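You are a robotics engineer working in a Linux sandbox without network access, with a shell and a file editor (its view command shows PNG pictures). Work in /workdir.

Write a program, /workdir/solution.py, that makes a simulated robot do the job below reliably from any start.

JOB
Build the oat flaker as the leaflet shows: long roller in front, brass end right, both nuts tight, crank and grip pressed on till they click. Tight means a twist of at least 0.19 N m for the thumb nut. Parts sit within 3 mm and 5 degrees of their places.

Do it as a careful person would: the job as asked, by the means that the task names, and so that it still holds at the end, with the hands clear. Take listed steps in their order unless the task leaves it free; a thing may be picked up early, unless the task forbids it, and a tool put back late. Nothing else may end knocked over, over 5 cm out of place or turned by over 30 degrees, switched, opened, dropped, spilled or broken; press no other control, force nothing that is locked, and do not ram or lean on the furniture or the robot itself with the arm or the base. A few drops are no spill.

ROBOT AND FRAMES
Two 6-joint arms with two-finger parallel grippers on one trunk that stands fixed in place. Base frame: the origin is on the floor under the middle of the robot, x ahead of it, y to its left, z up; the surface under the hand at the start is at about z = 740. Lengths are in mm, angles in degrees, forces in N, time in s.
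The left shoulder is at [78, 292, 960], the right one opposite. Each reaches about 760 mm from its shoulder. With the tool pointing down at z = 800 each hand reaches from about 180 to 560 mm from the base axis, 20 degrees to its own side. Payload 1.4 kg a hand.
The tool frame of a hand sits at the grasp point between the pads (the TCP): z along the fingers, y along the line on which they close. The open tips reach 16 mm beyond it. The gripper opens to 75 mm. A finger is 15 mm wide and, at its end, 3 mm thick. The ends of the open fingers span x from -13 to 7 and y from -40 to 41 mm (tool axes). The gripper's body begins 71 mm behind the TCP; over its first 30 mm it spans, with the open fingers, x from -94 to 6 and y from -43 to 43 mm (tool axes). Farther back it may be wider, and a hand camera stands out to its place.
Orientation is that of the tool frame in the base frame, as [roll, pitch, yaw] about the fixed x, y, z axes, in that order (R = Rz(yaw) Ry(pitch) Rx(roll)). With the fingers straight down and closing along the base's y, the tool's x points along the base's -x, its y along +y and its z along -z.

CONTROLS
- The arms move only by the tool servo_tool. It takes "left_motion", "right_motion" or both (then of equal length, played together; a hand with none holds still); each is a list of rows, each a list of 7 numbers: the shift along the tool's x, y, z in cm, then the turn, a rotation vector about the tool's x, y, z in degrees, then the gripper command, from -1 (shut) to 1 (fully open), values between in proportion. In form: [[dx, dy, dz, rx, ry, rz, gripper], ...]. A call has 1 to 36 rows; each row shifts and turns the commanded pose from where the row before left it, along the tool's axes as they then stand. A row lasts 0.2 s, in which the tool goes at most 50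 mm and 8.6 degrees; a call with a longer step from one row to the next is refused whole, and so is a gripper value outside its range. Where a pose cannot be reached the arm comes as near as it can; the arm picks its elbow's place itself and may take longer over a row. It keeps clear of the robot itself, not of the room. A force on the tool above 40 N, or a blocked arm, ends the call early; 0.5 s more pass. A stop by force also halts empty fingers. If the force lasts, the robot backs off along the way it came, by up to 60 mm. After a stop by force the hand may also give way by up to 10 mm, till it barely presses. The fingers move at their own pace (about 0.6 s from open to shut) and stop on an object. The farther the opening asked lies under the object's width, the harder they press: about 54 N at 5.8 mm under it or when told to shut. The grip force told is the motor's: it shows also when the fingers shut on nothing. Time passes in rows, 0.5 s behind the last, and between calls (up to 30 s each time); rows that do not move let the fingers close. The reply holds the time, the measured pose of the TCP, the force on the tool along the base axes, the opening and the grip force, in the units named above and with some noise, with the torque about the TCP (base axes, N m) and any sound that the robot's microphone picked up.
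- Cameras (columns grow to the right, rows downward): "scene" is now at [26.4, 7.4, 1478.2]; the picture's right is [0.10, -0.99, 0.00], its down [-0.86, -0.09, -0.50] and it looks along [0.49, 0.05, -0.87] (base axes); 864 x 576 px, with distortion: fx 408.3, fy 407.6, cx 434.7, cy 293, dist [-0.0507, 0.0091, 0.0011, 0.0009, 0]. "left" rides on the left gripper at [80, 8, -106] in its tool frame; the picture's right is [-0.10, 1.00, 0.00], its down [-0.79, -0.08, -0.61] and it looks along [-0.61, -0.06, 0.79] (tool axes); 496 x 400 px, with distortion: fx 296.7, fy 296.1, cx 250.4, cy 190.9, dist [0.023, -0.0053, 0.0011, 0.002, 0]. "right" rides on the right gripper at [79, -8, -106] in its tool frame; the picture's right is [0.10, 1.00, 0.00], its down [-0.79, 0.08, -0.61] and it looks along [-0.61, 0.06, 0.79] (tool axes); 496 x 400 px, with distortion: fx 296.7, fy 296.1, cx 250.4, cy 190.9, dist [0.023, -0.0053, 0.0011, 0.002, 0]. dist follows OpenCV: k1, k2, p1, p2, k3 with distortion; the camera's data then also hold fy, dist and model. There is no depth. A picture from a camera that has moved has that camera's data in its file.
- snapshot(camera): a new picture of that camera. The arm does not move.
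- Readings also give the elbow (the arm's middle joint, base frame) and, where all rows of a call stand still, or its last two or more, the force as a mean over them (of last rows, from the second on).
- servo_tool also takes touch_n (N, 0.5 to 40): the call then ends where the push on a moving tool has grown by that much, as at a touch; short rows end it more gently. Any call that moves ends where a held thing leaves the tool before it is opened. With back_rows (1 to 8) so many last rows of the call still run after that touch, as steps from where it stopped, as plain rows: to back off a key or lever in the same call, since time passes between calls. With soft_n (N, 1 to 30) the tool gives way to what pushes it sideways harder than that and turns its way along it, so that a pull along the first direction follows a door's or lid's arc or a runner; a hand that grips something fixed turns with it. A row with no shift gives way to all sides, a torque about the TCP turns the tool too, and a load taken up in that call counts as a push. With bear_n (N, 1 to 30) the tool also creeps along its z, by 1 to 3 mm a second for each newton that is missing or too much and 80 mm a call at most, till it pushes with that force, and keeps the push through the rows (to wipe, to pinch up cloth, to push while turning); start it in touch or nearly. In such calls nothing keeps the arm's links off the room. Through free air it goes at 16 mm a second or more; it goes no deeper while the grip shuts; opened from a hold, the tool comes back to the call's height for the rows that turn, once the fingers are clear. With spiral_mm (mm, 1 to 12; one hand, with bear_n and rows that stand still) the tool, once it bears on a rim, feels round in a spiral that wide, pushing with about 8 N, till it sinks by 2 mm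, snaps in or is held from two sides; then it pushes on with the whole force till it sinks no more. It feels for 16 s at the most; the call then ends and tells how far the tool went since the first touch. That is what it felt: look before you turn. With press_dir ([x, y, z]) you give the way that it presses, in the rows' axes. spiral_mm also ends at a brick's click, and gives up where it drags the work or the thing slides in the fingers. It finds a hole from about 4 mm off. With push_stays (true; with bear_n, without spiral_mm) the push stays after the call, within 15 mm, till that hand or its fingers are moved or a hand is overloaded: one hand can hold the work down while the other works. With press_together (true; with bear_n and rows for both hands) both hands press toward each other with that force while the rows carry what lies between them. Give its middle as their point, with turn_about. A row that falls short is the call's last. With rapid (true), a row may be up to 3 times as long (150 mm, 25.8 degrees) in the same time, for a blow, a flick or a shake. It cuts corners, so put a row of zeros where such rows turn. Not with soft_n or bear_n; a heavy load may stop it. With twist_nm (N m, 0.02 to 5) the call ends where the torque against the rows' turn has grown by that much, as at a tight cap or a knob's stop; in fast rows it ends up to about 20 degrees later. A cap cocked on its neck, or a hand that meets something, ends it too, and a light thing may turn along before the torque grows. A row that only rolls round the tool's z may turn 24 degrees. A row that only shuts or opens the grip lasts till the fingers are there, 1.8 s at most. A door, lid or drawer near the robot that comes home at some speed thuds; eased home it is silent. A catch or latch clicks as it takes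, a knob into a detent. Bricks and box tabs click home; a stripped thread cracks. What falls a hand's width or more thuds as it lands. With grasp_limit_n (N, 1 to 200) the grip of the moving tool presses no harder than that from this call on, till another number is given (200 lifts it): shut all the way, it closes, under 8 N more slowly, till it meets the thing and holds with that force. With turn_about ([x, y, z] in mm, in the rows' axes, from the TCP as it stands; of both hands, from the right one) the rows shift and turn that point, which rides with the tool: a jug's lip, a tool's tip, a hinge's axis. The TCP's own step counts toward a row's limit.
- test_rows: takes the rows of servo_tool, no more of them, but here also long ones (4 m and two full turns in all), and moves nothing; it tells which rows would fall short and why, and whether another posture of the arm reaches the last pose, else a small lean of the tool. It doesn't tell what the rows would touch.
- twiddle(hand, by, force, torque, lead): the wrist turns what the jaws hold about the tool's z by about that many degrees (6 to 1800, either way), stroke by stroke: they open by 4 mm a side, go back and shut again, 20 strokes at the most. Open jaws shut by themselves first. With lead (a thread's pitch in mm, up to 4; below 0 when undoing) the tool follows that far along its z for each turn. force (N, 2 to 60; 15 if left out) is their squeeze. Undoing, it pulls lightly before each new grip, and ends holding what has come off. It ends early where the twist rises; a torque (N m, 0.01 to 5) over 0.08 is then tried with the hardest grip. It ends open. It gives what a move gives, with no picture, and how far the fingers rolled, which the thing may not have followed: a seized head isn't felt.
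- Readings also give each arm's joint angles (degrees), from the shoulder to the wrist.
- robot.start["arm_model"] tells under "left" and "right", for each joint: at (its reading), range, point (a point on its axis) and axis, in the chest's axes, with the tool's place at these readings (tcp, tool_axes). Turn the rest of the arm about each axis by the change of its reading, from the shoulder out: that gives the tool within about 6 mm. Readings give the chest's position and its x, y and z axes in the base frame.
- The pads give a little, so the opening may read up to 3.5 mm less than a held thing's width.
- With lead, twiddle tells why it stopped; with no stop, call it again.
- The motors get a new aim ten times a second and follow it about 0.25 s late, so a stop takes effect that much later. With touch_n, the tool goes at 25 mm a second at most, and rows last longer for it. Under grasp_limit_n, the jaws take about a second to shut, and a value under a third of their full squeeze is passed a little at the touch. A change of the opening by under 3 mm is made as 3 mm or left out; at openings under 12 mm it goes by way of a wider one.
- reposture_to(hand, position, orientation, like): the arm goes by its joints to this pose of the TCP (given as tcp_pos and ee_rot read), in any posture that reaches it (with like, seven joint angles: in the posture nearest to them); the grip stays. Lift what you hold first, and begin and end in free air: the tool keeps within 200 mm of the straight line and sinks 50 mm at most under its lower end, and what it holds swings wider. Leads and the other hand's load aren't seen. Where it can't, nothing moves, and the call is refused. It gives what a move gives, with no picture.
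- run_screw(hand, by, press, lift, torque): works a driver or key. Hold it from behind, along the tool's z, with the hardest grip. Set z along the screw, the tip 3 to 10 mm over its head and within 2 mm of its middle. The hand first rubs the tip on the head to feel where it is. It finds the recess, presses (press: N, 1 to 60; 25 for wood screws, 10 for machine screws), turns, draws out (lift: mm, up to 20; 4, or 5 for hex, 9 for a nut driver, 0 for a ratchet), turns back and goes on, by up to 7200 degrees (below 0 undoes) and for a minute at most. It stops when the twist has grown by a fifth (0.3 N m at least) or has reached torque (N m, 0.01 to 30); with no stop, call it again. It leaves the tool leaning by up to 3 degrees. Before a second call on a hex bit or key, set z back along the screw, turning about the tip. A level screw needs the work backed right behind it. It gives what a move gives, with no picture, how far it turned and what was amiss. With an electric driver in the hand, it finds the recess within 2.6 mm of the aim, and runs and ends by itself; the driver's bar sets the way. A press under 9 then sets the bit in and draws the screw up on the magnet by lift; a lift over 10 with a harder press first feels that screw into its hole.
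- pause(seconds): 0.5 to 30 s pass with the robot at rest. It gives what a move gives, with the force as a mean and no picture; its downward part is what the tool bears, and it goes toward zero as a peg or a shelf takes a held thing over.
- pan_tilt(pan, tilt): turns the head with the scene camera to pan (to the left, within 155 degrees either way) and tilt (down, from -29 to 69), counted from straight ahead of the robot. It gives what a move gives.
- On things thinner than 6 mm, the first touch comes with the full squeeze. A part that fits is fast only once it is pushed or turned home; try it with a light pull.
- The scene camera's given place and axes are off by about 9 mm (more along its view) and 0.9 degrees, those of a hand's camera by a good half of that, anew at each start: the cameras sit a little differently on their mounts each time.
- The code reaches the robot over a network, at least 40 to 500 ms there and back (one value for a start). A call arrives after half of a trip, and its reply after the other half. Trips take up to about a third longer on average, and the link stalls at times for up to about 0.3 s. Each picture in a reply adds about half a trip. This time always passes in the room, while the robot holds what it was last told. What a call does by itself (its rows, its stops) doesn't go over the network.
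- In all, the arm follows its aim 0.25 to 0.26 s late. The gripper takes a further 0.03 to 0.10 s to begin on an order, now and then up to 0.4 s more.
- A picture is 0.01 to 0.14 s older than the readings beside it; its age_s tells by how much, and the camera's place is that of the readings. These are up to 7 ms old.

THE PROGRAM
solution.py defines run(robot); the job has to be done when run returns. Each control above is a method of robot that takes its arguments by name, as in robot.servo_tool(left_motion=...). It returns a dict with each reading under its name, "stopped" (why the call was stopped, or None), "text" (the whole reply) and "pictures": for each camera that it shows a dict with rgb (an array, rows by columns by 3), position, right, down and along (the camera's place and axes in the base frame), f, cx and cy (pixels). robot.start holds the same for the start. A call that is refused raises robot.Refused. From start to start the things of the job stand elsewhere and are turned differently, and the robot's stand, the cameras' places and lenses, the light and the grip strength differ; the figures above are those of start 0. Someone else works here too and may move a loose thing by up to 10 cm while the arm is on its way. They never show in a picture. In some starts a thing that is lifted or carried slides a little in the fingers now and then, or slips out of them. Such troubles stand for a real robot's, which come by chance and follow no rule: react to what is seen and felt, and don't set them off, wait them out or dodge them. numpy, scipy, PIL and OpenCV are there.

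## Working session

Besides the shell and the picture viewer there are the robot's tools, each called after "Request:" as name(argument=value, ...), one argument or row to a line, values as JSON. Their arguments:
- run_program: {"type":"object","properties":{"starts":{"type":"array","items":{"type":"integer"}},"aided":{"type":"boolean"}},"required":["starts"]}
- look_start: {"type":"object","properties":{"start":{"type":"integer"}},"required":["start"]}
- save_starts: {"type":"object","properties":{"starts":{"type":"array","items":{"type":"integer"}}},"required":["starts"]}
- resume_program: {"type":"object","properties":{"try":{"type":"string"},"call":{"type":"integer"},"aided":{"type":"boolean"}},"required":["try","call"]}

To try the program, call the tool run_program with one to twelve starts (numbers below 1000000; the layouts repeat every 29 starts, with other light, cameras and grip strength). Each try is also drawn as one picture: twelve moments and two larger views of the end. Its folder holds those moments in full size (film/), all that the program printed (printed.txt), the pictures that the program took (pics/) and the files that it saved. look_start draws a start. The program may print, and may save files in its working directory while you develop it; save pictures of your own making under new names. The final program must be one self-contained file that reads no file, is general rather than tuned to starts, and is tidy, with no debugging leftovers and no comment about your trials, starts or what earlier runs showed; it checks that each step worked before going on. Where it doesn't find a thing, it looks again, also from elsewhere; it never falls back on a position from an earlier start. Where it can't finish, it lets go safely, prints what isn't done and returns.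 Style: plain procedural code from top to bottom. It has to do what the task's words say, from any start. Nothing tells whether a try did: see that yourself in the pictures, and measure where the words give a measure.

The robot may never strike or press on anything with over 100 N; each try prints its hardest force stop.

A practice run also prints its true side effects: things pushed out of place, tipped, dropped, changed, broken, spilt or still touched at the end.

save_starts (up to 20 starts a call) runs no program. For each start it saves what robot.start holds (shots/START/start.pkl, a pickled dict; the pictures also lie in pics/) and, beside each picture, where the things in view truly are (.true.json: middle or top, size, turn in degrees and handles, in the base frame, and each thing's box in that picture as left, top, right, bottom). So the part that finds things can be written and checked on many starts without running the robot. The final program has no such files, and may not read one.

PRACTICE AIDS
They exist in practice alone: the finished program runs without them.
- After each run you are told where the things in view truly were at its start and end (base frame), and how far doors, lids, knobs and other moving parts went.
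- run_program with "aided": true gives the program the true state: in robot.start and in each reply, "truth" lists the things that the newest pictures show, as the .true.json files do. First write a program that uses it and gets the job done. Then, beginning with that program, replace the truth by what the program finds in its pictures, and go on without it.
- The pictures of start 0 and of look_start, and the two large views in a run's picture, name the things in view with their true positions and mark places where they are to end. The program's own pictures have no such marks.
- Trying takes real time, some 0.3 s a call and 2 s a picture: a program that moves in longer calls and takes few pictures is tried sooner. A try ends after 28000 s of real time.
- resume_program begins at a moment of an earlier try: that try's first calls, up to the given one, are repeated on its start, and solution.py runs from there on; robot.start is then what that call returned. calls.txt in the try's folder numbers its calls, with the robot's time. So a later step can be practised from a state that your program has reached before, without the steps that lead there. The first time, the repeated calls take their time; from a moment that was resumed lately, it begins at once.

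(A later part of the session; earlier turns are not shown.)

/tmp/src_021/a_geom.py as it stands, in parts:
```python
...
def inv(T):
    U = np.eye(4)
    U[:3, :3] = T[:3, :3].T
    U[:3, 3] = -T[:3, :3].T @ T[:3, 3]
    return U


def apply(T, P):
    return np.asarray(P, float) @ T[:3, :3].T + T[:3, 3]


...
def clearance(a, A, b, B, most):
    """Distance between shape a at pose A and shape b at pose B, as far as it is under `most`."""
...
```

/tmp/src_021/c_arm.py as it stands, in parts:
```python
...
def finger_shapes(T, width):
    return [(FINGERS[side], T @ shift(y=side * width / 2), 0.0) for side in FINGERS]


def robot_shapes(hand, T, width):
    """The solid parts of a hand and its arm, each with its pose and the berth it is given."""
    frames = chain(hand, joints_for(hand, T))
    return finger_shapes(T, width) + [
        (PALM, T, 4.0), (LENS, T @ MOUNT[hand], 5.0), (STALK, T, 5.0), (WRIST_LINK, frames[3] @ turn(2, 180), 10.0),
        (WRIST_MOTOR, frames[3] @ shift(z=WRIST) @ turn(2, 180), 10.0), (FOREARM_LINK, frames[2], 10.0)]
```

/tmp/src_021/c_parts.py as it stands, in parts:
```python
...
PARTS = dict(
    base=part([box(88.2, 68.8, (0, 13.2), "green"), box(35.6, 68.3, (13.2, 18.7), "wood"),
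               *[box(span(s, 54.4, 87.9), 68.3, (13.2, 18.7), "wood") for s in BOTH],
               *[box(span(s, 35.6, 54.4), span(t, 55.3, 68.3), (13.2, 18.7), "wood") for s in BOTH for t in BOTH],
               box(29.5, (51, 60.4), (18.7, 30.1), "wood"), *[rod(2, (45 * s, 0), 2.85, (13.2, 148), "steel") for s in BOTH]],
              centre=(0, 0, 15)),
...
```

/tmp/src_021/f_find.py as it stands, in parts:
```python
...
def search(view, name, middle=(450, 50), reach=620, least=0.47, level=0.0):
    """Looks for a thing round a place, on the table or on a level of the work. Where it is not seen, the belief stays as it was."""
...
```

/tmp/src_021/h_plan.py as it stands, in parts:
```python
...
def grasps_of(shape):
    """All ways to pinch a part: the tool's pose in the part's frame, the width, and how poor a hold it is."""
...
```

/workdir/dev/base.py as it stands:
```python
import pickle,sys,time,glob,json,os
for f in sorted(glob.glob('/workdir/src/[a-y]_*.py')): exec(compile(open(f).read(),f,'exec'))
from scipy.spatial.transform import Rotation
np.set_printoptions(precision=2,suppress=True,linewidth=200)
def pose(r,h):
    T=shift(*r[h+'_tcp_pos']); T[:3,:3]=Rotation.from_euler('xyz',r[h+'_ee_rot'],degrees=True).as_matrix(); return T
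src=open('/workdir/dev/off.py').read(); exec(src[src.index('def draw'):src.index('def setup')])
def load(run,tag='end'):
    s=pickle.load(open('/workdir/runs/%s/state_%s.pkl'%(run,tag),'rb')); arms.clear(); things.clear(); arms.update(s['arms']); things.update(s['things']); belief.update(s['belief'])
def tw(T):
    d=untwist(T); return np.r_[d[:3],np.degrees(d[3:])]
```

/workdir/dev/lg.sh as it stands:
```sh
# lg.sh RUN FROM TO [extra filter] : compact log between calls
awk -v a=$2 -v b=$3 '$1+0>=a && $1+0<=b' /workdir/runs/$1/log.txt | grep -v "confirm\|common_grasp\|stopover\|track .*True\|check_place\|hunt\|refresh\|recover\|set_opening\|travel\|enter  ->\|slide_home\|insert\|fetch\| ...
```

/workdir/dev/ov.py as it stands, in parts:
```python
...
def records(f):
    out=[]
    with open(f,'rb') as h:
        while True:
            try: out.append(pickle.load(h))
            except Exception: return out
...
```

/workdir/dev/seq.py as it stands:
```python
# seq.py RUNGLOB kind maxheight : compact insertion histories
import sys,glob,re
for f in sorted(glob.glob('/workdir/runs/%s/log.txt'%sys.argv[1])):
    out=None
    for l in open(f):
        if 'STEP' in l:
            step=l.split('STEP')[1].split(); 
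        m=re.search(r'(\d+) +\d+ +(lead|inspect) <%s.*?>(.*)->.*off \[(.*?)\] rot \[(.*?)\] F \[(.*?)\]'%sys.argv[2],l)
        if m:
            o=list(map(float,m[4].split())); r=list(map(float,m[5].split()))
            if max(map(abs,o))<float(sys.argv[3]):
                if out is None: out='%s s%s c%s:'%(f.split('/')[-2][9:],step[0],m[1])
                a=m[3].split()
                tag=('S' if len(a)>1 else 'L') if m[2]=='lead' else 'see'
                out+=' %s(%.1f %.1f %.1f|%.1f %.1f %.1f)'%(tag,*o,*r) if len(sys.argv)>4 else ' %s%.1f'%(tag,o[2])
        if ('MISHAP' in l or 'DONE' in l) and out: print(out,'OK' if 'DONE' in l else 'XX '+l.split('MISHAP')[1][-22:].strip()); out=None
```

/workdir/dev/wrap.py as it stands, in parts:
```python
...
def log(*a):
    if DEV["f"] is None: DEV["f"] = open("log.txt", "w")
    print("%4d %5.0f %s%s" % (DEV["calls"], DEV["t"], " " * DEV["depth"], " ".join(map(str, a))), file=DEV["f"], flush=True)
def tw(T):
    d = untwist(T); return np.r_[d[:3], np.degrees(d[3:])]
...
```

```bash
cd /workdir && export OMP_NUM_THREADS=1 OPENBLAS_NUM_THREADS=1; python3 dev/ov.py 021_start15 3 600 761:keeper_2:110:raw 761:keeper_2:110 && cp /tmp/m.png /tmp/a.png; python3 dev/ov.py 021_start27 3 600 604:keeper_2:110:raw 604:keeper_2:110 && cp /tmp/m.png /tmp/b.png; python3 dev/ov.py 021_start28 3 600 415:keeper_1:110:raw 415:keeper_1:110 && cp /tmp/m.png /tmp/c.png; python3 -c "
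import cv2,numpy as np
ims=[cv2.imread('/tmp/%s.png'%k)[:,:1200] for k in 'abc']; cv2.imwrite('/tmp/m.png',np.vstack(ims))"
```

```text
(no output)
```

View /tmp/m.png

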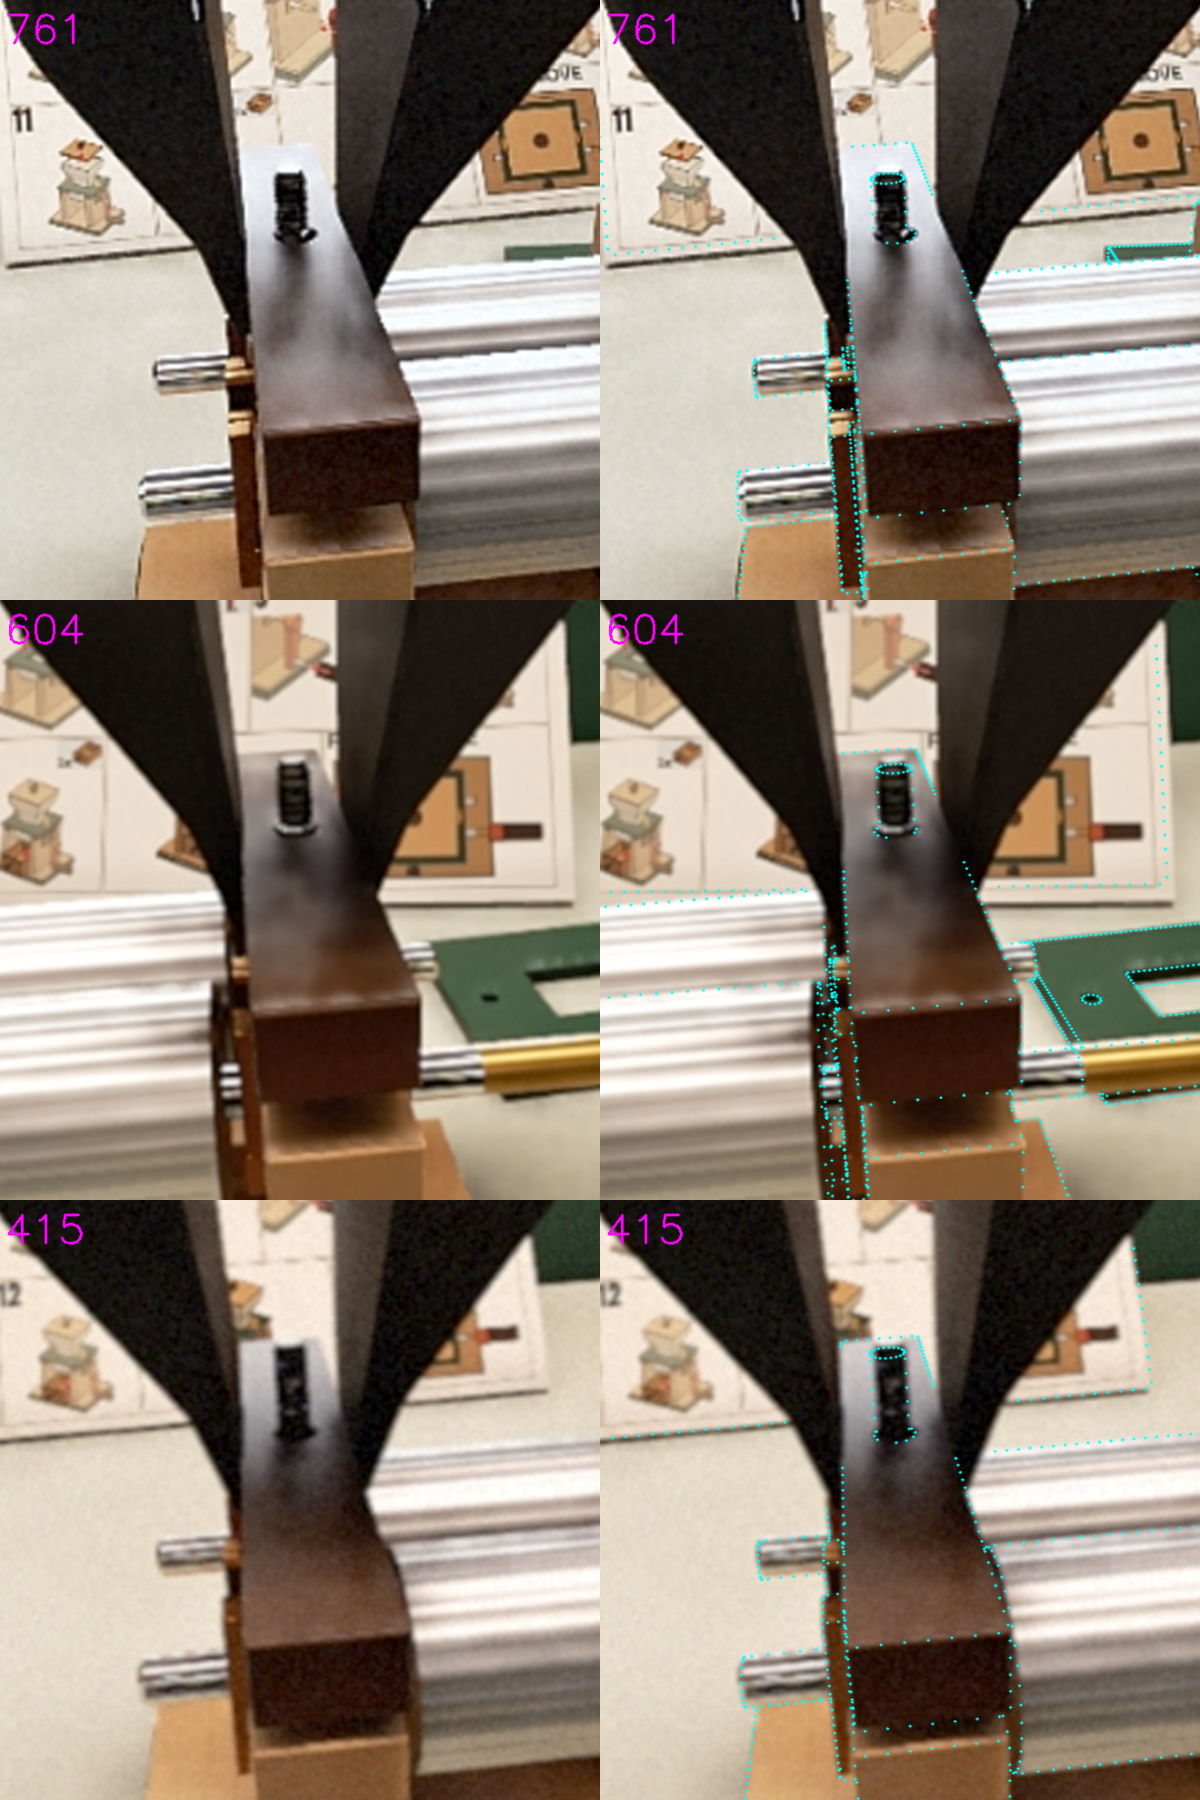

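```bash
cd /workdir && export OMP_NUM_THREADS=1 OPENBLAS_NUM_THREADS=1; cat > /tmp/t.py <<'E'
exec(open('/workdir/dev/ov.py').read().split("if __name__")[0])
for run,call,name in (('021_start15',761,'keeper 2'),('021_start27',604,'keeper 2'),('021_start28',415,'keeper 1')):
    R={r['call']:r for r in records('/workdir/runs/%s/looks.pkl'%run)}; r=R[min(R,key=lambda c:abs(c-call))]
    h=r['rides']; W={n:(k,r['cam']@T) for n,(k,T,p) in r['things'].items()}; T=r['tool'][h]
    print(run,h,r['width'][h],'tool in keeper',tw(inv(W[name][1])@T), 'tips in base',apply(inv(W['base'][1])@T,np.array([(x,y,16.) for x in(-5,6.3) for y in (-9,9)])).ravel())
    for n,(k,U) in W.items():
        c=min(clearance(s,V,PARTS[k],U,6) for s,V,_ in finger_shapes(T,18))
        if c<5.9: print('   ',n,'%.1f'%c, apply(inv(W['base'][1]),U[:3,3]))
g=grasps_of(PARTS['keeper'])
for k in (111,473): print(tw(g['pose'][k]),g['cost'][k])
E
python3 /tmp/t.py; grep -h "take keeper" runs/021*/log.txt | awk '{print $7}' | sort | uniq -c
```

```text
021_start15 left 17.1 tool in keeper [  -0.11   -4.86   23.8  -110.42  110.88   29.92] tips in base [-35.15   7.8  124.94 -53.15   7.95 125.05 -35.27  -1.91 119.17 -53.26  -1.76 119.27]
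    base 5.2 [0. 0. 0.]
    cheek 1 1.0 [-45.13  -0.04  13.17]
    keeper 2 -0.1 [-43.99   0.63 112.47]
    bearing 1 3.7 [-45.07 -18.24  88.27]
    bearing 4 4.4 [-45.31  18.87  88.28]
021_start27 left 17.0 tool in keeper [  0.05   4.65  24.56 110.61 110.03 -29.27] tips in base [ 53.75   8.93 125.34  35.75   8.94 125.32  53.75  -0.82 119.63  35.75  -0.81 119.61]
    base 5.8 [0. 0. 0.]
    cheek 2 1.0 [45.17  0.05 13.42]
    keeper 2 -0.1 [ 44.93   1.35 112.09]
    bearing 1 4.2 [45.47 18.93 88.41]
    bearing 2 5.1 [ 45.49 -18.33  88.39]
021_start28 left 17.0 tool in keeper [  -0.04   -4.34   29.15 -110.64  111.12   28.53] tips in base [-35.52   8.62 125.81 -53.52   8.78 125.76 -35.59  -1.22 120.26 -53.59  -1.06 120.2 ]
    base 5.7 [0. 0. 0.]
    cheek 1 1.6 [-45.22   0.03  13.16]
    keeper 1 -0.0 [-44.6    1.   108.14]
    bearing 2 4.7 [-45.35  18.79  88.38]
    bearing 3 4.9 [-45.26 -18.38  88.37]
[   0.     -4.8    24.31 -110.4   110.4    29.58] 0.21600000000000003
[  0.    21.98  32.75 110.4  110.4  -29.58] 1.4808397853963426
      1 g111
      1 g113
      3 g118
      1 g1622
      1 g231
      3 g233
      4 g238
      1 g2967
      5 g353
      2 g358
      1 g468
      8 g473
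      1 g4912
      1 g5392
      1 g948
```

```bash
cd /workdir && python3 - <<'E'
import glob,re,numpy as np
# first insertion of each part only (before trials), compact with lateral offset
for kind in ('cheek','bearing','short','long','deck','nut','hopper','lid','crank','grip','box'):
  print('=====',kind)
  for f in sorted(glob.glob('runs/021*/log.txt')):
    out=None;done=False
    for l in open(f):
        if 'STEP' in l: step=l.split('STEP')[1].split()[0]; done=False
        if 'slide_in  ->' in l: done=True
        m=re.search(r'(\d+) +\d+ +(lead|inspect) <%s.*?>(.*)->.*off \[(.*?)\] rot \[(.*?)\] F \[(.*?)\]'%kind,l)
        if m and not done and m[2]=='lead':
            o=np.array(list(map(float,m[4].split()))); ax=0 if kind in('crank','grip') else 1 if kind=='box' else 2
            lat=np.linalg.norm(np.delete(o,ax))
            if out is None: out='%s/%s:'%(f.split('/')[-2][9:],step); n=0
            n+=1
            if n<22: out+=' %s%.0f%s'%('S' if len(m[3].split())>1 else '',abs(o[ax]),'!%.0f'%lat if lat>2.8 else '')
        if ('MISHAP' in l or 'DONE' in l) and out:
            bad='MISHAP' in l
            if bad or n>(12 if kind=='cheek' else 7): print(out,'n=%d'%n,'OK' if not bad else 'XX '+l.split('MISHAP')[1][-22:].strip())
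            out=None
E
```

```text
===== cheek
16/2: 134 S130 110 88 68 47 28 8 7 S4 3 S2 S1 n=13 OK
19/2: 136 S126!13 105!11 87!11 86!12 S87!11 S86!11 91!11 86!11 S87!11 S87!10 90!11 86!11 S71!22 69!19 S57!26 54!23 S46!28 42!27 S33!33 27!32 n=55 XX eek 2 would not go in
21/1: 131 125 S116 93 68 44 20 7 7 S7 S6 11 6 S6 S1 1 n=16 OK
21/2: 137 S134!12 134!11 S132!11 S116!14 97!12 85!15 75!21 S77!19 S76!17 86!16 76!21 S77!19 S77!18 87!15 77!20 S78!18 S77!17 88!14 77!20 S78!19 n=50 XX eek 2 would not go in
21/2: 137 S128!13 104!11 91!11 90!11 S77!19 60!21 51!27 S40!34 19!32 17!33 S17!33 S17!33 19!34 17!33 S17!34 S16!34 19!35 17!35 S17!34 S16!34 n=50 XX eek 2 would not go in
24/1: 136!3 S136 S132!9 114!11 95!13 81!17 71!24 S75!21 S75!18 86!16 74!23 S78!19 S77!19 90!14 76!21 68!27 S72!23 S73!21 86!16 74!23 S77!20 n=50 XX eek 1 would not go in
24/2: 134 132 S126 124 S116 95 72 50 28 7 7 S4 2 1 n=14 OK
25/1: 134 132 S125 102 76 52 30 6 6 S4 1 1 S0 n=13 OK
26/1: 134 S128 125 S116 95 72 50 29 7 7 S3 2 S1 n=13 OK
26/2: 133 133 S128 105 85 66 46 23 6 5 S2 3 S1 S0 n=14 OK
===== bearing
14/3: 27 17 S17 S16 18 14 S12 S10 8 S6 S2 2 S1 n=13 OK
15/3: 26 20 S21 S20 23 20 S20 S20 21 20 S20 S20 23 19 S20 S19 20 18 S18 S18 19 n=36 OK
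15/5: 29 S26 20 S21 S21 29 27 19 S20 S19 27 27 S24 19 S20 S19 26 19 S20 S19 28 n=47 XX ing 1 would not go in
15/6: 30 S25!3 20 S14 13 S4 4 S0 n=8 OK
16/3: 30 S30!4 S30 37 27 26 S19 1 1 n=9 OK
16/5: 30 S30 S29 34 30 S30 S30 36 30 S30 S30 35!3 28 S25 4 2 2 S0 n=18 OK
16/6: 30 S29!5 S30!5 36 29 S29 S28!4 34 28 S27!3 S25 30 27 25!4 S23 22 S22 S22 30 27 26 n=51 XX ing 3 would not go in
16/6: 29 S27 S15 3 S0 n=5 XX be seen in its place
18/3: 30 S29 S29!3 35 28 27 S19 7 S5 S3 3 S2 S1 n=13 OK
18/5: 28 28 S24 18 S19 S19 26 19 S20 S20 27 19 S20 S19 21 19 S20 S20 28 28 S24 n=36 OK
19/5: 28 S24 19 S20 S19 26 19 S19 S18 27 18 S19 S18 26 19 S19 S19 28 26 17 S17 n=42 OK
19/6: 31!4 S24 1 n=3 XX ing 4 would not go in
24/4: 28 27 S18 14 S14 S11 10 S10 S6 6 S4 S1 n=12 OK
24/5: 27 26 S20 16 S15 S13 19 14 S9 8 S4 4 S0 n=13 OK
24/6: 29 S28 S27 34 28 28 S23 4 2 1 n=10 OK
26/6: 29 S30 S30 40 27 28 S24 4 3 S0 n=10 OK
27/6: 27 27 S24 10 10 S9 S7 12 5 S2 2 S1 n=12 OK
28/3: 28 28 S23 8 8 S7 S2 2 S1 n=9 OK
28/4: 29 S29 S29 38 29 S29!3 S29!4 34 29 S29!4 S29!3 37 29 S24 2 0 n=16 OK
28/5: 30 S30!4 S30 36 27 7 5 S3 3 S1 n=10 OK
28/6: 29 S29 S29 35 29 S29!4 S29!4 37 28 S28 S24 0 n=12 OK
===== short
19/7: 35 S28!7 20 20 S18 S7 2 S0!3 n=8 OK
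25/7: 34 33 S24!6 21 S20!3 S17 3 2 S1!3 n=9 XX not sit in its place
26/7: 33 33 S26!4 21 S16 2 2 S0 n=8 OK
===== long
18/8: 35 S28!4 20 19 S16 1 2 S0 n=8 OK
19/8: 33 32 S22!4 19 19 S14 1 1 S0 n=9 OK
24/8: 32 21 S20 S19 25 20 20 S19 S10 2 1 S1 n=12 OK
===== deck
18/11: 20 S20 S20!4 28 20 S19 S14 8 S0 n=9 XX be seen in its place
19/11: 21 S19!4 19 S18!4 S19!3 32 20 S21!8 S20 30 20 S13 1 n=13 OK
28/11: 19 S14 2 S0 n=4 XX be seen in its place
===== nut
24/13: 10 S1!10 n=2 XX t 1 is not on its rod
24/13: 10 S9 S9 15 10 S9!3 S9 19 10 S8 S9 16 10 S9 S9 16 10 S2!10 n=18 XX t 1 is not on its rod
24/13: 9 S10 S9 16 10 S3!10 n=6 XX t 1 is not on its rod
24/13: 9!3 S9 S0!11 n=3 XX t 1 is not on its rod
26/12: 12 S11 S11!3 12 12 S11!4 S12!4 15 12 S11!4 S11 19 12 S11 S11 17 11 S11!3 S11 15 11 n=40 XX nut 1 would not go in
26/13: 13!3 S12 S2!15 n=3 XX t 1 is not on its rod
26/13: 10 S3!12 n=2 XX t 1 is not on its rod
26/13: 11 S11!4 S10!5 16 10 S10 S10 16 10 S4!12 n=10 XX t 1 is not on its rod
26/13: 11 S11 S11 17 11 S1!13 n=6 XX t 1 is not on its rod
26/13: 10 S10 S8!15 7!15 S1!12 n=5 XX t 1 is not on its rod
28/12: 7 7 S5 n=3 XX here it had been seen
===== hopper
19/16: 7 S7!5 S6!6 17 7 S7!5 S7!4 18 1 10 5 S0 n=12 OK
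28/16: 27!15 S11!53 n=2 XX no place to look from
===== lid
19/17: 5 7 S3 5 S2!3 5 S2!3 3 S0 n=9 OK
28/17: 6 S3!8 n=2 XX be seen in its place
===== crank
14/14: 8 1 n=2 XX e crank did not click
15/14: 11 S3 2 n=3 XX e crank did not click
18/14: 11 S2 n=2 XX e crank did not click
19/14: 11 S6 1 n=3 XX be seen on its shaft
19/14: 11 S3 2 n=3 XX e crank did not click
24/14: 10 S2!3 n=2 XX e crank did not click
25/14: 9 2 n=2 XX e crank did not click
26/14: 10 10 S2 n=3 XX e crank did not click
28/14: 12 S5 2 n=3 XX e crank did not click
===== grip
14/15: 14 1 n=2 XX he grip did not click
15/15: 14 1 n=2 XX he grip did not click
18/15: 15 16 S8!4 0 n=4 XX to be seen on its pin
18/15: 16 S8 0 n=3 XX no place to look from
19/15: 15 1 n=2 XX he grip did not click
24/15: 14 1 n=2 XX he grip did not click
25/15: 14 2 n=2 XX he grip did not click
26/15: 14 1 n=2 XX he grip did not click
27/15: 22 S16 17 S14 9 S1 n=6 XX be seen on its shaft
28/15: 15 14 S1!6 n=3 XX he grip did not click
===== box
28/18: 42 17 0 n=3 XX not sit in its place
```

```bash
cd /workdir && export OMP_NUM_THREADS=1 OPENBLAS_NUM_THREADS=1; for a in "15 5" "18 5" "19 5" "15 3"; do set -- $a; c=$(grep "STEP $2 " runs/021_start$1/log.txt | head -1 | awk '{print $1}'); echo "=== $a $c"; W=150 bash dev/lg.sh 021_start$1 $c $((c+90)) "is_in_place\|slide_on\|line_up\|slide_in\|reach_for" | grep -B100 -m7 "20 [35] 3" | tail -19; done
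```

```text
=== 15 5 462
 480 1258 lead 19*20 3 3 off [-0.6 -1. 20.7] rot [-0.5 -0.2 -0. ] F [3. -2. 4.] 
 481 1262 lead 20*20 5 3 off [-0.3 -1.2 20.6] rot [-0.4 -0.3 0.1] F [-0. -0. 3.] 
 483 1264 inspect True off [0.1 -1.4 21.1] rot [-0.3 -0.3 -0. ] F [5. -3. 0.] 
 484 1266 lead 23..29 off [-0.4 -1.2 29.1] rot [-0.2 -0.1 -0.1] F [-5. 2. -2.] 
 485 1268 lead 28..26 off [-0.1 -0.9 26.6] rot [-0. -0.2 0. ] F [0. -0. -1.] 
 486 1271 lead 24..3 off [-1.1 -0.7 19.4] rot [-0.6 0.1 0.1] F [0. -1. 7.] 
 487 1276 lead 18*20 3 3 off [0.4 -1.2 19.7] rot [-0.4 -0.4 0.1] F [3. -1. 3.] 
 488 1280 lead 19*20 5 3 off [0.4 -1.3 19.3] rot [-0.3 -0.2 0.2] F [0. -1. 4.] 
 490 1282 inspect True off [-0.2 -1.5 19.9] rot [-0.8 -0.1 0.1] F [-4. 1. -2.] 
 491 1284 lead 22..28 off [-1. 0. 27.4] rot [-0.2 -0.3 -0. ] F [4. -2. -2.] 
 492 1286 lead 26..26 off [-0.3 -0.9 27. ] rot [-0.3 -0.1 0.2] F [0. 0. -1.] 
 493 1290 lead 26*20 1.5 4.0 off [-1.2 -0.2 24.2] rot [-0.3 0.1 0.1] F [5. -1. -1.] 
 494 1293 lead 21..0 off [-1.1 -1. 19. ] rot [-0.8 0.5 0.1] F [-2. 1. 8.] 
 495 1298 lead 18*20 3 3 off [-0.1 -1.4 19.6] rot [-0.4 -0.1 0.2] F [1. -1. 3.] 
 496 1303 lead 19*20 5 3 off [0.1 -1. 19.1] rot [-0.2 -0.1 0.1] F [3. -3. 5.] 
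 498 1304 inspect True off [-0.2 -1.2 19.5] rot [-0.8 -0. 0. ] F [-4. 3. -1.] 
 499 1307 lead 22..28 off [-0.4 -0.2 25.5] rot [0.1 -0.2 0. ] F [-1. 0. -1.] 
 500 1309 lead 22..1 off [-0.5 -0.4 19.3] rot [-0.4 0.3 0. ] F [-1. 1. 6.] 
 501 1314 lead 18*20 3 3 off [0.2 -1. 19.6] rot [-0.1 -0. 0.1] F [-3. 1. 1.] 
=== 18 5 460
 476 1203 lead 27..26 off [0.3 -1.6 27.5] rot [-0.4 0. 0.3] F [5. -2. 0.] 
 477 1208 lead 26*20 1.5 4.0 off [0.3 -1. 24.2] rot [0. -0.1 0.3] F [2. -0. 0.] 
 478 1211 lead 21..0 off [-0.6 -1.2 18.3] rot [-0.9 0.4 0.2] F [-4. 2. 9.] 
 479 1215 lead 17*20 3 3 off [0.9 -2.3 19.3] rot [-0.7 -0.1 0.3] F [-5. 2. 2.] 
 480 1220 lead 18*20 5 3 off [0.5 -2.1 19.1] rot [-0.7 -0.2 0.3] F [-3. 1. 3.] 
 482 1221 inspect True off [-0.2 -1.8 19.6] rot [-1.1 -0.1 0.2] F [-0. -1. -1.] 
 483 1224 lead 22..28 off [0.1 -1.2 25.8] rot [-0.3 -0.2 0.2] F [0. -1. -1.] 
 484 1227 lead 23..2 off [-0.6 -1.3 19. ] rot [-1. 0.4 0.1] F [-0. -0. 7.] 
 485 1231 lead 18*20 3 3 off [-0.2 -1.3 20. ] rot [-0.6 0.1 0.1] F [-2. 0. 2.] 
 486 1236 lead 19*20 5 3 off [0.1 -1.3 19.6] rot [-0.4 -0.3 0.1] F [-2. 1. 4.] 
 488 1238 inspect True off [0. -1.7 20.3] rot [-0.8 -0.3 0. ] F [-7. 3. -2.] 
 489 1240 lead 22..28 off [0.2 -0.9 26.8] rot [-0.4 -0.1 0.1] F [-1. 0. -1.] 
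 490 1243 lead 24..3 off [-0.8 -0.7 19.1] rot [-1.1 0.4 0. ] F [-2. 1. 6.] 
 491 1247 lead 18*20 3 3 off [0.6 -1.5 20.1] rot [-0.5 -0.1 0.2] F [-0. -1. 1.] 
 492 1252 lead 19*20 5 3 off [0.5 -1.1 19.3] rot [-0.5 -0.2 0.1] F [-2. 0. 4.] 
 494 1254 inspect True off [0.3 -1.5 20. ] rot [-1.1 -0.3 0.1] F [-4. 1. -2.] 
 495 1256 lead 22..28 off [0.3 -0.4 21.4] rot [-0.1 -0.3 0.2] F [-2. 1. -3.] 
 496 1259 lead 19..0 off [-0.6 -0.6 19.2] rot [-0.8 0.3 0.2] F [-2. -0. 7.] 
 497 1263 lead 18*20 3 3 off [0.2 -0.7 20.1] rot [-0.5 -0.2 0. ] F [2. -2. 3.] 
=== 19 5 509
 523 1468 lead 32..26 off [-0.4 1.2 28.2] rot [0.4 -0.2 0.1] F [4. -3. 1.] 
 524 1473 lead 27*20 1.5 4.0 off [-1.2 1.3 24.2] rot [0.4 0.2 0.2] F [-2. 1. -1.] 
 525 1476 lead 21..0 off [-0.4 1.7 19.1] rot [1.1 -0.5 0.1] F [3. -1. 8.] 
 526 1480 lead 18*20 3 3 off [-0.6 1.9 19.5] rot [0.5 0.1 0.1] F [-4. 1. 3.] 
 527 1485 lead 19*20 5 3 off [0.2 1.3 19. ] rot [0.5 0.3 -0.1] F [-3. 2. 4.] 
 529 1487 inspect True off [-0.2 1.4 19.5] rot [1.1 0.3 0. ] F [-3. 2. -0.] 
 530 1489 lead 21..27 off [-0.5 0.8 26.1] rot [0.3 0.2 0.1] F [1. 0. -1.] 
 531 1492 lead 23..2 off [-0.2 0.6 18.6] rot [1. -0.3 0. ] F [-0. 0. 6.] 
 532 1497 lead 18*20 3 3 off [-0.4 1.4 18.9] rot [0.3 0.3 0. ] F [-7. 2. 1.] 
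 533 1502 lead 18*20 5 3 off [0.2 0.6 18.2] rot [0.8 0.2 -0.1] F [2. -0. 7.] 
 535 1503 inspect True off [-0.2 1.2 18.6] rot [1.3 0.3 -0.2] F [-0. 0. -1.] 
 536 1506 lead 21..27 off [-0.7 1. 27. ] rot [0.2 0.4 0.1] F [0. -0. -0.] 
 537 1508 lead 24..3 off [1.1 0.8 18.4] rot [0.9 -0.2 -0.1] F [1. 1. 6.] 
 538 1513 lead 17*20 3 3 off [-0.3 1.5 18.7] rot [0.6 0.2 0. ] F [-2. 2. 1.] 
 539 1518 lead 18*20 5 3 off [0.1 1.2 18.5] rot [0.6 0.4 -0.1] F [-1. 1. 3.] 
 541 1520 inspect True off [0. 1.1 19.4] rot [1. 0.5 -0.2] F [-3. 1. -2.] 
 542 1522 lead 21..27 off [-0.3 0.8 25.5] rot [0.4 0.3 0.1] F [-0. 0. -1.] 
 543 1525 lead 23..2 off [-0.2 1. 19.1] rot [0.7 0. -0. ] F [-0. -1. 6.] 
 544 1530 lead 18*20 3 3 off [-0.8 1.2 19.3] rot [0.7 0.3 0.1] F [-4. 2. 1.] 
=== 15 3 298
 311 816 inspect True off [0.1 0.9 33.3] rot [-0.1 -0.1 -0.1] F [-2. 0. -1.] 
 312 819 lead 32..26 off [-0.6 -0. 26.5] rot [-0.1 -0.1 -0.1] F [0. 1. -0.] 
 313 822 lead 23..2 off [-0.2 -1. 20.2] rot [-0.7 0.2 -0.1] F [-4. 1. 5.] 
 314 827 lead 19*20 3 3 off [-0.6 -0.8 20.9] rot [-0.3 -0.1 -0.2] F [-0. -0. 2.] 
 315 832 lead 20*20 5 3 off [-0.1 -1. 20.5] rot [-0.4 -0.1 -0.2] F [1. -1. 4.] 
 317 833 inspect True off [-0.3 -1.1 20.9] rot [-0.5 -0. -0.3] F [6. -3. 1.] 
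 318 835 lead 23..29 off [-1.1 -0.2 22.6] rot [0. -0.3 -0.2] F [-7. 3. -4.] 
 319 838 lead 20..0 off [-0.6 -0.3 19.6] rot [-0.8 0.2 -0.2] F [-2. 0. 6.] 
 320 843 lead 19*20 3 3 off [0.3 -1.1 20.4] rot [-0.2 -0.1 0. ] F [-4. 0. 2.] 
 321 848 lead 19*20 5 3 off [0.4 -0.9 20.2] rot [-0.1 -0. -0.1] F [3. -2. 5.] 
 323 849 inspect True off [-0.3 -1. 20.6] rot [-0.5 0.1 -0.3] F [1. -1. -1.] 
 324 851 lead 23..29 off [-0.2 -0.7 20.8] rot [0.1 -0.2 -0.1] F [-2. 0. -3.] 
 325 854 lead 18..0 off [-0.1 0.1 19.6] rot [-0.6 0.2 -0.3] F [-1. -0. 7.] 
 326 859 lead 19*20 3 3 off [-0.6 -0.4 19.9] rot [-0.2 -0.1 -0.3] F [-5. 3. 1.] 
 327 863 lead 19*20 5 3 off [-0.1 -0.6 19.6] rot [-0.3 -0.1 -0.2] F [-2. 1. 4.] 
 329 865 inspect True off [-0.4 -0.7 20.5] rot [-0.7 -0. -0.2] F [6. -3. 2.] 
 330 867 lead 22..28 off [-0.9 -0.2 23.1] rot [0. -0.2 -0.3] F [-1. 0. -4.] 
 331 870 lead 20..0 off [-0. -0.1 19.3] rot [-0.8 0.3 -0.2] F [1. -0. 6.] 
 332 875 lead 18*20 3 3 off [0. -0.3 19.9] rot [-0.2 -0.2 -0.3] F [5. -3. 3.] 
```

```bash
cd /workdir && export OMP_NUM_THREADS=1 OPENBLAS_NUM_THREADS=1; cat > dev/clr.py <<'E'
# clr.py RUN call name ... : clearance of the robot's parts at a look
exec(open('/workdir/dev/ov.py').read().split("if __name__")[0])
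for a in sys.argv[1:]:
    run,call,name=a.split(':'); call=int(call); name=name.replace('_',' ')
    R={r['call']:r for r in records('/workdir/runs/%s/looks.pkl'%run)}; r=R[min(R,key=lambda c:abs(c-call))]
    h=r['rides'] if r['rides']!='scene' else r['things'][name][2]; W={n:(k,r['cam']@T) for n,(k,T,p) in r['things'].items()}; T=r['tool'][h]
    print(run,r['call'],h,r['width'][h],'tool in part',tw(inv(W[name][1])@T),'z in base',inv(W['base'][1])[:3,:3]@T[:3,2], 'tips in base',apply(inv(W['base'][1])@T,np.array([(x,0,16.) for x in(-5,6.3)])).ravel())
    for n,(k,U) in W.items():
        cs=[clearance(s,V,PARTS[k],U,8) for s,V,_ in robot_shapes(h,T,r['width'][h])]
        if min(cs)<7.9 and n!=name: print('   ',n,np.round(cs,1))
E
python3 dev/clr.py 021_start15:490:bearing_1 021_start18:482:bearing_1 021_start19:529:bearing_1 021_start15:317:bearing_1; grep -h "take bearing" runs/021_start15/log.txt runs/021_start18/log.txt runs/021_start19/log.txt | cut -c1-100
```

```text
021_start15 490 left 24.8 tool in part [  -0.13   -2.56   21.65 -122.91  122.69    9.68] z in base [-0.01  0.16 -0.99] tips in base [-45.03 -12.07 115.1  -44.99 -23.22 113.26]
    cheek 1 [3.5 3.4 8.  8.  8.  8.  8.  8. ]
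021_start18 482 left 24.8 tool in part [ 90.21  37.38  41.13 121.86 122.36  -7.98] z in base [-0.02  0.16 -0.99] tips in base [-45.2  -11.97 114.09 -45.21 -23.13 112.33]
    cheek 2 [3.4 3.4 8.  8.  8.  8.  8.  8. ]
    bearing 2 [-0.3 -0.5  8.   8.   8.   8.   8.   8. ]
021_start19 529 left 24.8 tool in part [ -0.12   4.55  18.94 122.07 123.03  -8.67] z in base [-0.02  0.17 -0.99] tips in base [-45.08 -14.31 112.   -45.01 -25.45 110.12]
    cheek 1 [3.5 3.2 8.  8.  8.  8.  8.  8. ]
021_start15 317 left 24.8 tool in part [  79.53 -122.28  133.75  -48.02  164.83    3.57] z in base [-0.01  0.15 -0.99] tips in base [-44.75  24.14 117.01 -44.76  12.98 115.29]
    cheek 1 [3.4 3.6 8.  8.  8.  8.  8.  8. ]
    bearing 4 [-0.2 -0.4  8.   8.   8.   8.   8.   8. ]
  15    56  take bearing 1 [left g240 open41 cost0.3 way[-0.  0. 45.]] [ 0.  0. 25.]
 298   789  take bearing 4 [left g116 open41 cost0.3 way[ -5. -11.  43.]] [ 0.  0. 25.]
 398  1051  take bearing 2 [right g231 open41 cost0.3 way[-15. -17.  39.]] [ 0.  0. 25.]
 462  1211  take bearing 1 [left g116 open41 cost0.2 way[ -6. -10.  43.]] [ 0.  0. 25.]
 554  1446  take bearing 1 [left g116 open41 cost0.2 way[-12.  -0.  43.]] [ 0.  0. 25.]
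 620  1599  take bearing 3 [left g466 open41 cost1.1 way[-32.   3.  32.]] [ 0.  0. 25.]
  15    52  take bearing 2 [left g360 open41 cost0.2 way[-0. -0. 45.]] [ 0.  0. 25.]
  31    86  take bearing 3 [left g240 open41 cost0.2 way[ 0. -0. 45.]] [ 0.  0. 25.]
  47   118  take bearing 4 [right g360 open41 cost0.3 way[-0.  0. 45.]] [ 0.  0. 25.]
 326   835  take bearing 3 [left g116 open41 cost0.3 way[ -6. -10.  43.]] [ 0.  0. 25.]
 395  1001  take bearing 1 [left g231 open41 cost0.3 way[-21.   7.  39.]] [ 0.  0. 25.]
 460  1167  take bearing 2 [left g116 open41 cost0.2 way[-6. 10. 44.]] [ 0.  0. 25.]
 557  1411  take bearing 4 [right g231 open41 cost0.3 way[ -0. -22.  39.]] [ 0.  0. 25.]
  16    61  take bearing 4 [right g1667 open49 cost1.3 way[-23. -23.  32.]] [ 0.  0. 25.]
 355  1006  take bearing 2 [left g356 open41 cost1.1 way[ 1. 12. 43.]] [ 0.  0. 25.]
 362  1030  take bearing 2 [left g476 open41 cost1.1 way[ 1. 12. 43.]] [ 0.  0. 25.]
 369  1052  take bearing 2 [left g476 open41 cost1.1 way[ 1. 12. 43.]] [ 0.  0. 25.]
 426  1210  take bearing 3 [left g116 open41 cost0.2 way[-12.   2.  43.]] [ 0.  0. 25.]
 509  1435  take bearing 1 [left g475 open41 cost0.4 way[-8.  8. 43.]] [ 0.  0. 25.]
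 626  1759  take bearing 4 [right g111 open41 cost0.2 way[-22.   3.  39.]] [ 0.  0. 25.]
 744  2080  take bearing 4 [right g111 open41 cost0.2 way[-19. -11.  39.]] [ 0.  0. 25.]
```

```bash
cd /workdir && export OMP_NUM_THREADS=1 OPENBLAS_NUM_THREADS=1; python3 dev/seq.py '021*' nut 20 full | cut -c1-420; grep -h "take nut" runs/021_start2[46]/log.txt | cut -c1-100
```

```text
14 s12 c643: see(-1.7 -1.0 13.8|0.5 0.5 0.5) see(0.8 -1.6 13.4|-0.1 -0.3 -0.1) see(0.2 -1.8 14.0|-0.1 -0.1 -0.2) see(-0.8 -0.7 13.2|0.2 0.2 0.2) L(0.1 0.4 7.9|0.2 0.1 0.2) L(0.5 0.5 7.5|0.1 0.2 0.2) S(-0.2 -0.2 4.7|-0.3 0.2 -0.1) OK
14 s13 c855: see(-0.6 0.4 13.4|-0.3 0.0 0.3) L(0.9 1.1 8.6|0.2 -0.2 -0.1) S(0.2 1.5 5.2|-0.2 -0.0 -0.1) OK
15 s12 c992: see(-0.3 0.1 14.2|-0.4 0.4 -0.1) L(0.7 0.7 8.6|0.5 -0.3 -0.0) S(2.1 0.5 5.2|0.3 -0.3 -0.1) OK
15 s13 c1250: see(-1.1 -0.6 14.6|-0.1 0.1 -0.0) see(-0.1 -1.7 14.6|-0.3 -0.1 0.1) see(-1.2 -0.5 13.6|0.0 0.2 -0.1) see(-0.1 -0.8 15.2|0.1 0.2 0.2) L(-1.1 0.7 9.7|0.3 0.4 0.1) S(-1.1 2.3 7.8|0.3 -0.0 -0.2) S(-1.5 2.6 4.6|0.4 0.1 -0.1) OK
18 s12 c971: see(0.6 0.5 13.8|-0.1 0.3 0.0) L(0.5 0.5 7.2|0.3 -0.1 0.1) L(1.0 0.9 6.0|0.3 -0.2 -0.0) see(0.8 1.2 5.4|0.3 -0.1 -0.1) OK
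18 s13 c1543: see(-0.6 -1.1 12.4|0.1 -0.2 0.0) see(0.8 0.3 13.5|0.1 -0.1 -0.0) L(-0.0 0.7 10.0|0.3 0.3 -0.1) S(0.0 0.6 9.1|-0.1 0.1 -0.0) S(-0.6 1.0 6.2|-0.1 0.1 -0.1) OK
19 s12 c1252: see(-1.0 0.1 14.9|-0.2 0.3 0.0) L(0.7 0.9 6.9|0.1 -0.0 0.5) L(0.4 1.8 4.9|0.6 -0.2 0.4) see(0.8 1.7 4.8|0.3 0.0 0.4) OK
19 s13 c1506: see(-1.5 1.1 16.2|-0.0 0.4 0.3) see(-0.0 0.0 13.1|0.1 -0.0 -0.1) L(-2.4 0.7 8.4|0.4 0.4 0.1) S(-2.6 0.8 6.1|0.3 0.2 0.1) OK
24 s12 c954: see(-1.8 -1.0 13.2|-0.7 0.3 0.4) see(-0.8 -0.7 12.9|-0.3 0.1 0.1) see(-0.4 -0.0 14.0|0.1 -0.1 0.1) L(0.7 1.8 8.8|0.5 -0.1 -0.2) S(1.2 2.1 5.6|0.5 0.0 -0.1) OK
24 s13 c1220: see(-1.5 -0.5 14.4|-0.3 -0.2 -0.2) see(-0.8 -0.8 13.7|-0.1 -0.1 -0.1) see(-2.0 -1.1 12.6|-0.0 0.2 0.2) see(-0.2 -1.0 14.0|0.1 -0.0 0.0) L(0.8 0.4 9.8|0.3 -0.3 0.1) S(-6.5 -7.2 1.4|-1.9 1.6 0.2) XX t 1 is not on its rod
24 s13 c1260: see(-1.1 0.5 12.9|-0.2 0.3 -0.1) see(0.1 -0.5 13.0|-0.2 0.0 0.0) L(0.9 0.7 10.0|0.3 -0.2 -0.0) S(0.9 1.3 8.9|0.1 -0.4 -0.1) S(2.0 0.4 8.7|0.3 -0.5 -0.3) see(1.6 0.8 8.9|1.5 -1.7 -0.3) L(-0.6 -0.7 14.8|-0.1 -0.3 -0.1) see(-0.6 -1.2 14.3|0.5 -0.7 0.0) see(-0.8 -0.7 13.1|-0.0 -0.3 -0.2) L(0.8 2.1 10.1|0.3 -0.3 -0.0) S(0.7 2.9 8.8|0.4 0.1 0.1) S(1.8 1.3 8.7|0.5 0.0 0.0) see(2.1 1.1 9.6|1.3 -0.8 0.0) L(0.3 0
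24 s13 c1341: see(-1.7 -1.0 13.5|-0.3 0.4 -0.2) see(-1.0 -0.9 14.1|0.1 -0.0 0.0) see(-0.6 -1.4 14.0|-0.0 -0.1 -0.1) see(0.1 -0.9 14.6|-0.0 0.1 -0.1) L(1.4 2.3 9.3|0.4 -0.2 -0.0) S(1.7 2.2 9.6|0.6 -0.1 0.1) S(1.3 0.9 8.9|0.2 -0.1 0.0) see(1.4 0.8 8.8|1.4 -1.2 -0.0) L(-0.3 0.0 16.0|0.0 0.1 -0.0) see(-0.8 -1.6 13.0|0.2 -0.4 -0.0) see(0.3 -0.6 13.4|0.4 -0.1 -0.0) L(1.4 1.1 10.1|0.3 -0.3 0.1) S(-4.1 -9.5 2.6|-2.3 1.0 -0.2
24 s13 c1391: see(-1.3 -0.4 14.2|-0.2 0.2 0.2) see(0.2 0.0 15.2|-0.1 -0.3 -0.1) L(2.0 2.1 9.3|0.4 -0.4 -0.1) S(2.1 1.5 9.3|0.4 -0.3 -0.2) S(-7.0 -8.2 0.3|-2.1 1.7 0.0) XX t 1 is not on its rod
24 s13 c1429: see(-1.1 0.5 13.1|-0.3 0.3 0.1) see(-0.6 -1.2 13.2|-0.3 -0.1 -0.2) see(-0.4 -1.7 14.3|-0.1 -0.1 -0.2) see(-0.0 -0.5 13.6|-0.0 0.2 0.0) L(1.2 0.6 10.1|0.5 -0.1 -0.2) S(1.4 0.1 9.2|0.2 -0.2 -0.2) S(0.5 2.4 6.9|0.2 -0.1 -0.0) L(1.8 2.0 5.6|0.5 -0.5 -0.2) see(2.5 2.2 6.0|4.2 -4.3 -0.2) OK
25 s12 c990: see(-0.5 1.7 16.4|0.1 0.0 -0.1) see(-1.0 -1.7 12.8|-0.6 0.2 0.1) see(2.0 0.7 14.7|0.1 0.1 0.1) see(-1.2 -0.9 13.2|0.0 0.1 -0.2) L(0.4 0.3 7.9|0.1 -0.1 -0.0) L(0.1 0.5 7.5|0.1 -0.1 0.1) S(-0.6 1.5 4.7|-0.3 0.0 0.3) OK
25 s13 c1185: see(-0.7 -0.3 13.9|0.1 -0.2 -0.1) L(-0.5 1.1 8.3|0.2 0.2 0.1) S(-2.1 0.3 5.5|0.3 0.3 0.2) OK
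26 s12 c726: see(3.5 -1.4 12.2|-0.2 -0.1 0.2) see(0.7 -1.2 11.1|-0.4 0.1 0.1) see(0.8 -0.7 10.5|-0.5 0.8 0.0) see(-0.2 0.4 11.5|-0.4 0.3 0.3) L(1.0 2.4 11.9|-0.2 0.4 0.1) S(0.9 0.4 11.3|-0.6 1.5 -0.7) S(3.0 1.0 11.1|-0.5 0.9 -1.1) see(5.1 0.5 10.5|-0.3 0.6 -1.1) L(-2.0 -0.5 12.0|-0.9 2.3 -0.1) see(-1.0 0.5 11.1|-0.6 1.4 0.1) see(0.6 0.3 12.2|-0.3 0.2 -0.2) L(0.7 1.5 11.7|-0.5 1.2 0.1) S(3.7 0.5 11.3|-0.6 1.7 -0.5) S(
26 s12 c896: see(1.2 1.4 12.7|0.0 0.0 0.2) see(1.7 -0.0 13.0|-0.2 -0.1 -0.2) see(-0.2 0.7 15.0|0.2 0.1 -0.2) L(-1.2 1.2 8.9|0.2 0.5 0.2) S(-1.7 1.5 4.4|0.1 0.5 0.2) OK
26 s13 c1098: see(-0.7 -0.9 13.6|-0.0 -0.1 0.3) see(-0.2 -1.0 12.5|-0.1 -0.0 0.3) L(1.5 2.6 13.3|0.5 -0.7 0.3) S(0.5 -1.0 11.9|0.0 0.1 -0.1) S(-15.1 2.8 2.5|-0.4 2.6 2.6) XX t 1 is not on its rod
26 s13 c1134: see(1.7 2.1 12.2|0.9 0.1 -0.1) see(0.8 0.1 16.1|0.5 0.2 -0.0) L(-0.4 -0.2 10.0|0.2 0.3 -0.1) S(0.3 -11.7 3.1|-2.6 -0.0 0.6) XX t 1 is not on its rod
26 s13 c1168: see(1.4 0.2 12.6|-0.1 -0.1 -0.1) see(0.6 0.3 13.8|0.1 0.1 -0.0) L(-1.2 0.3 10.7|0.4 0.2 -0.1) S(1.9 3.0 10.7|0.4 -0.2 -0.3) S(-3.7 2.9 10.1|0.7 0.7 -0.1) see(-3.5 3.0 10.6|1.0 0.8 0.0) L(-0.2 -0.3 16.4|-0.1 0.1 0.0) see(0.2 0.3 14.4|0.2 0.0 0.2) L(-0.5 0.6 9.9|0.3 0.1 -0.0) S(-2.6 -1.0 9.6|-0.0 0.6 0.2) S(-0.6 2.5 9.6|0.4 0.1 -0.0) see(-0.5 2.2 10.3|0.4 0.1 0.0) L(0.9 -0.8 16.5|-0.2 -0.3 -0.0) see(1.2 -
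26 s13 c1221: see(0.9 0.0 12.9|-0.1 0.1 0.0) L(-0.4 1.7 10.7|0.3 0.4 -0.0) S(1.4 0.1 10.6|0.0 -0.2 -0.1) S(0.2 2.0 10.7|0.4 0.4 0.0) see(0.5 2.2 10.8|0.2 0.3 0.0) L(0.7 -0.1 16.8|-0.1 -0.1 -0.2) see(2.0 0.9 14.7|-0.1 -0.1 -0.2) see(0.4 -0.4 14.6|0.0 0.1 0.4) L(-0.8 2.4 10.6|0.6 0.2 -0.1) S(7.7 -9.9 0.7|-2.4 -1.6 -0.1) XX t 1 is not on its rod
26 s13 c1263: see(0.4 -0.4 13.6|0.0 0.0 0.3) L(-0.1 0.7 10.4|0.4 0.3 -0.0) S(0.0 1.7 10.2|0.2 -0.0 -0.2) S(11.6 9.2 7.7|1.6 -2.2 -0.9) L(11.6 9.3 7.4|1.8 -2.1 -1.0) S(2.4 -11.7 1.0|-2.7 -0.8 0.1) XX t 1 is not on its rod
27 s12 c749: see(0.8 1.7 14.5|0.3 0.5 0.1) see(1.0 0.3 13.7|0.0 0.3 0.0) L(-0.3 -0.0 5.6|0.2 0.1 -0.1) OK
27 s13 c1050: see(-0.9 -0.3 14.7|-0.4 0.2 0.0) L(1.2 1.5 6.7|0.4 -0.2 0.2) L(1.8 1.5 4.8|0.7 -0.4 0.2) see(1.3 2.1 4.7|0.2 -0.2 0.2) OK
28 s12 c757: see(0.6 1.0 15.3|0.2 -0.0 -0.0) see(0.6 -0.1 14.0|-0.1 -0.0 0.0) L(0.6 0.8 7.3|0.3 -0.1 -0.1) L(0.5 1.1 7.1|0.3 -0.0 -0.1) S(1.1 1.4 4.9|0.3 -0.3 -0.2) XX here it had been seen
28 s13 c1095: see(0.0 0.3 14.9|0.0 0.4 0.1) L(1.2 1.2 8.4|0.3 -0.3 -0.1) S(1.2 1.3 5.1|0.1 -0.4 -0.0) OK
  52   142  take nut 1 [right g237 open40 cost0.3 way[ -6. -10.  43.]] [ 0.  0. 25.]
 940  2436  take nut 2 [left g237 open40 cost0.3 way[ 0. 12. 43.]] [ 0.  0. 25.]
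1204  2989  take nut 1 [left g232 open40 cost0.4 way[-11.  19.  39.]] [ 0.  0. 25.]
1246  3087  take nut 1 [left g113 open40 cost0.3 way[-19.  11.  39.]] [ 0.  0. 25.]
1327  3270  take nut 1 [left g113 open40 cost0.3 way[-20.  11.  39.]] [ 0.  0. 25.]
1377  3380  take nut 1 [left g233 open40 cost0.3 way[-19.  11.  39.]] [ 0.  0. 25.]
1414  3463  take nut 1 [left g113 open40 cost0.3 way[-20.  11.  39.]] [ 0.  0. 25.]
  51   140  take nut 1 [left g2 open40 cost0.3 way[-0. -0. 45.]] [ 0.  0. 25.]
  63   166  take nut 2 [left g237 open40 cost0.2 way[-8.  8. 43.]] [ 0.  0. 25.]
 712  1818  take nut 1 [left g93 open30 cost1.1 way[13. 18. 39.]] [ 0.  0. 25.]
 882  2143  take nut 2 [right g232 open40 cost0.3 way[-11. -20.  39.]] [ 0.  0. 25.]
1083  2601  take nut 1 [left g98 open40 cost0.3 way[ -4. -16.  42.]] [ 0.  0. 25.]
1120  2692  take nut 1 [right g117 open40 cost0.6 way[-8. -8. 43.]] [ 0.  0. 25.]
1154  2765  take nut 1 [right g237 open40 cost1.1 way[-10.  -6.  43.]] [ 0.  0. 25.]
1206  2883  take nut 1 [right g113 open40 cost0.3 way[-20. -11.  39.]] [ 0.  0. 25.]
1249  2976  take nut 1 [right g237 open40 cost0.5 way[-10.  -6.  43.]] [ 0.  0. 25.]
```

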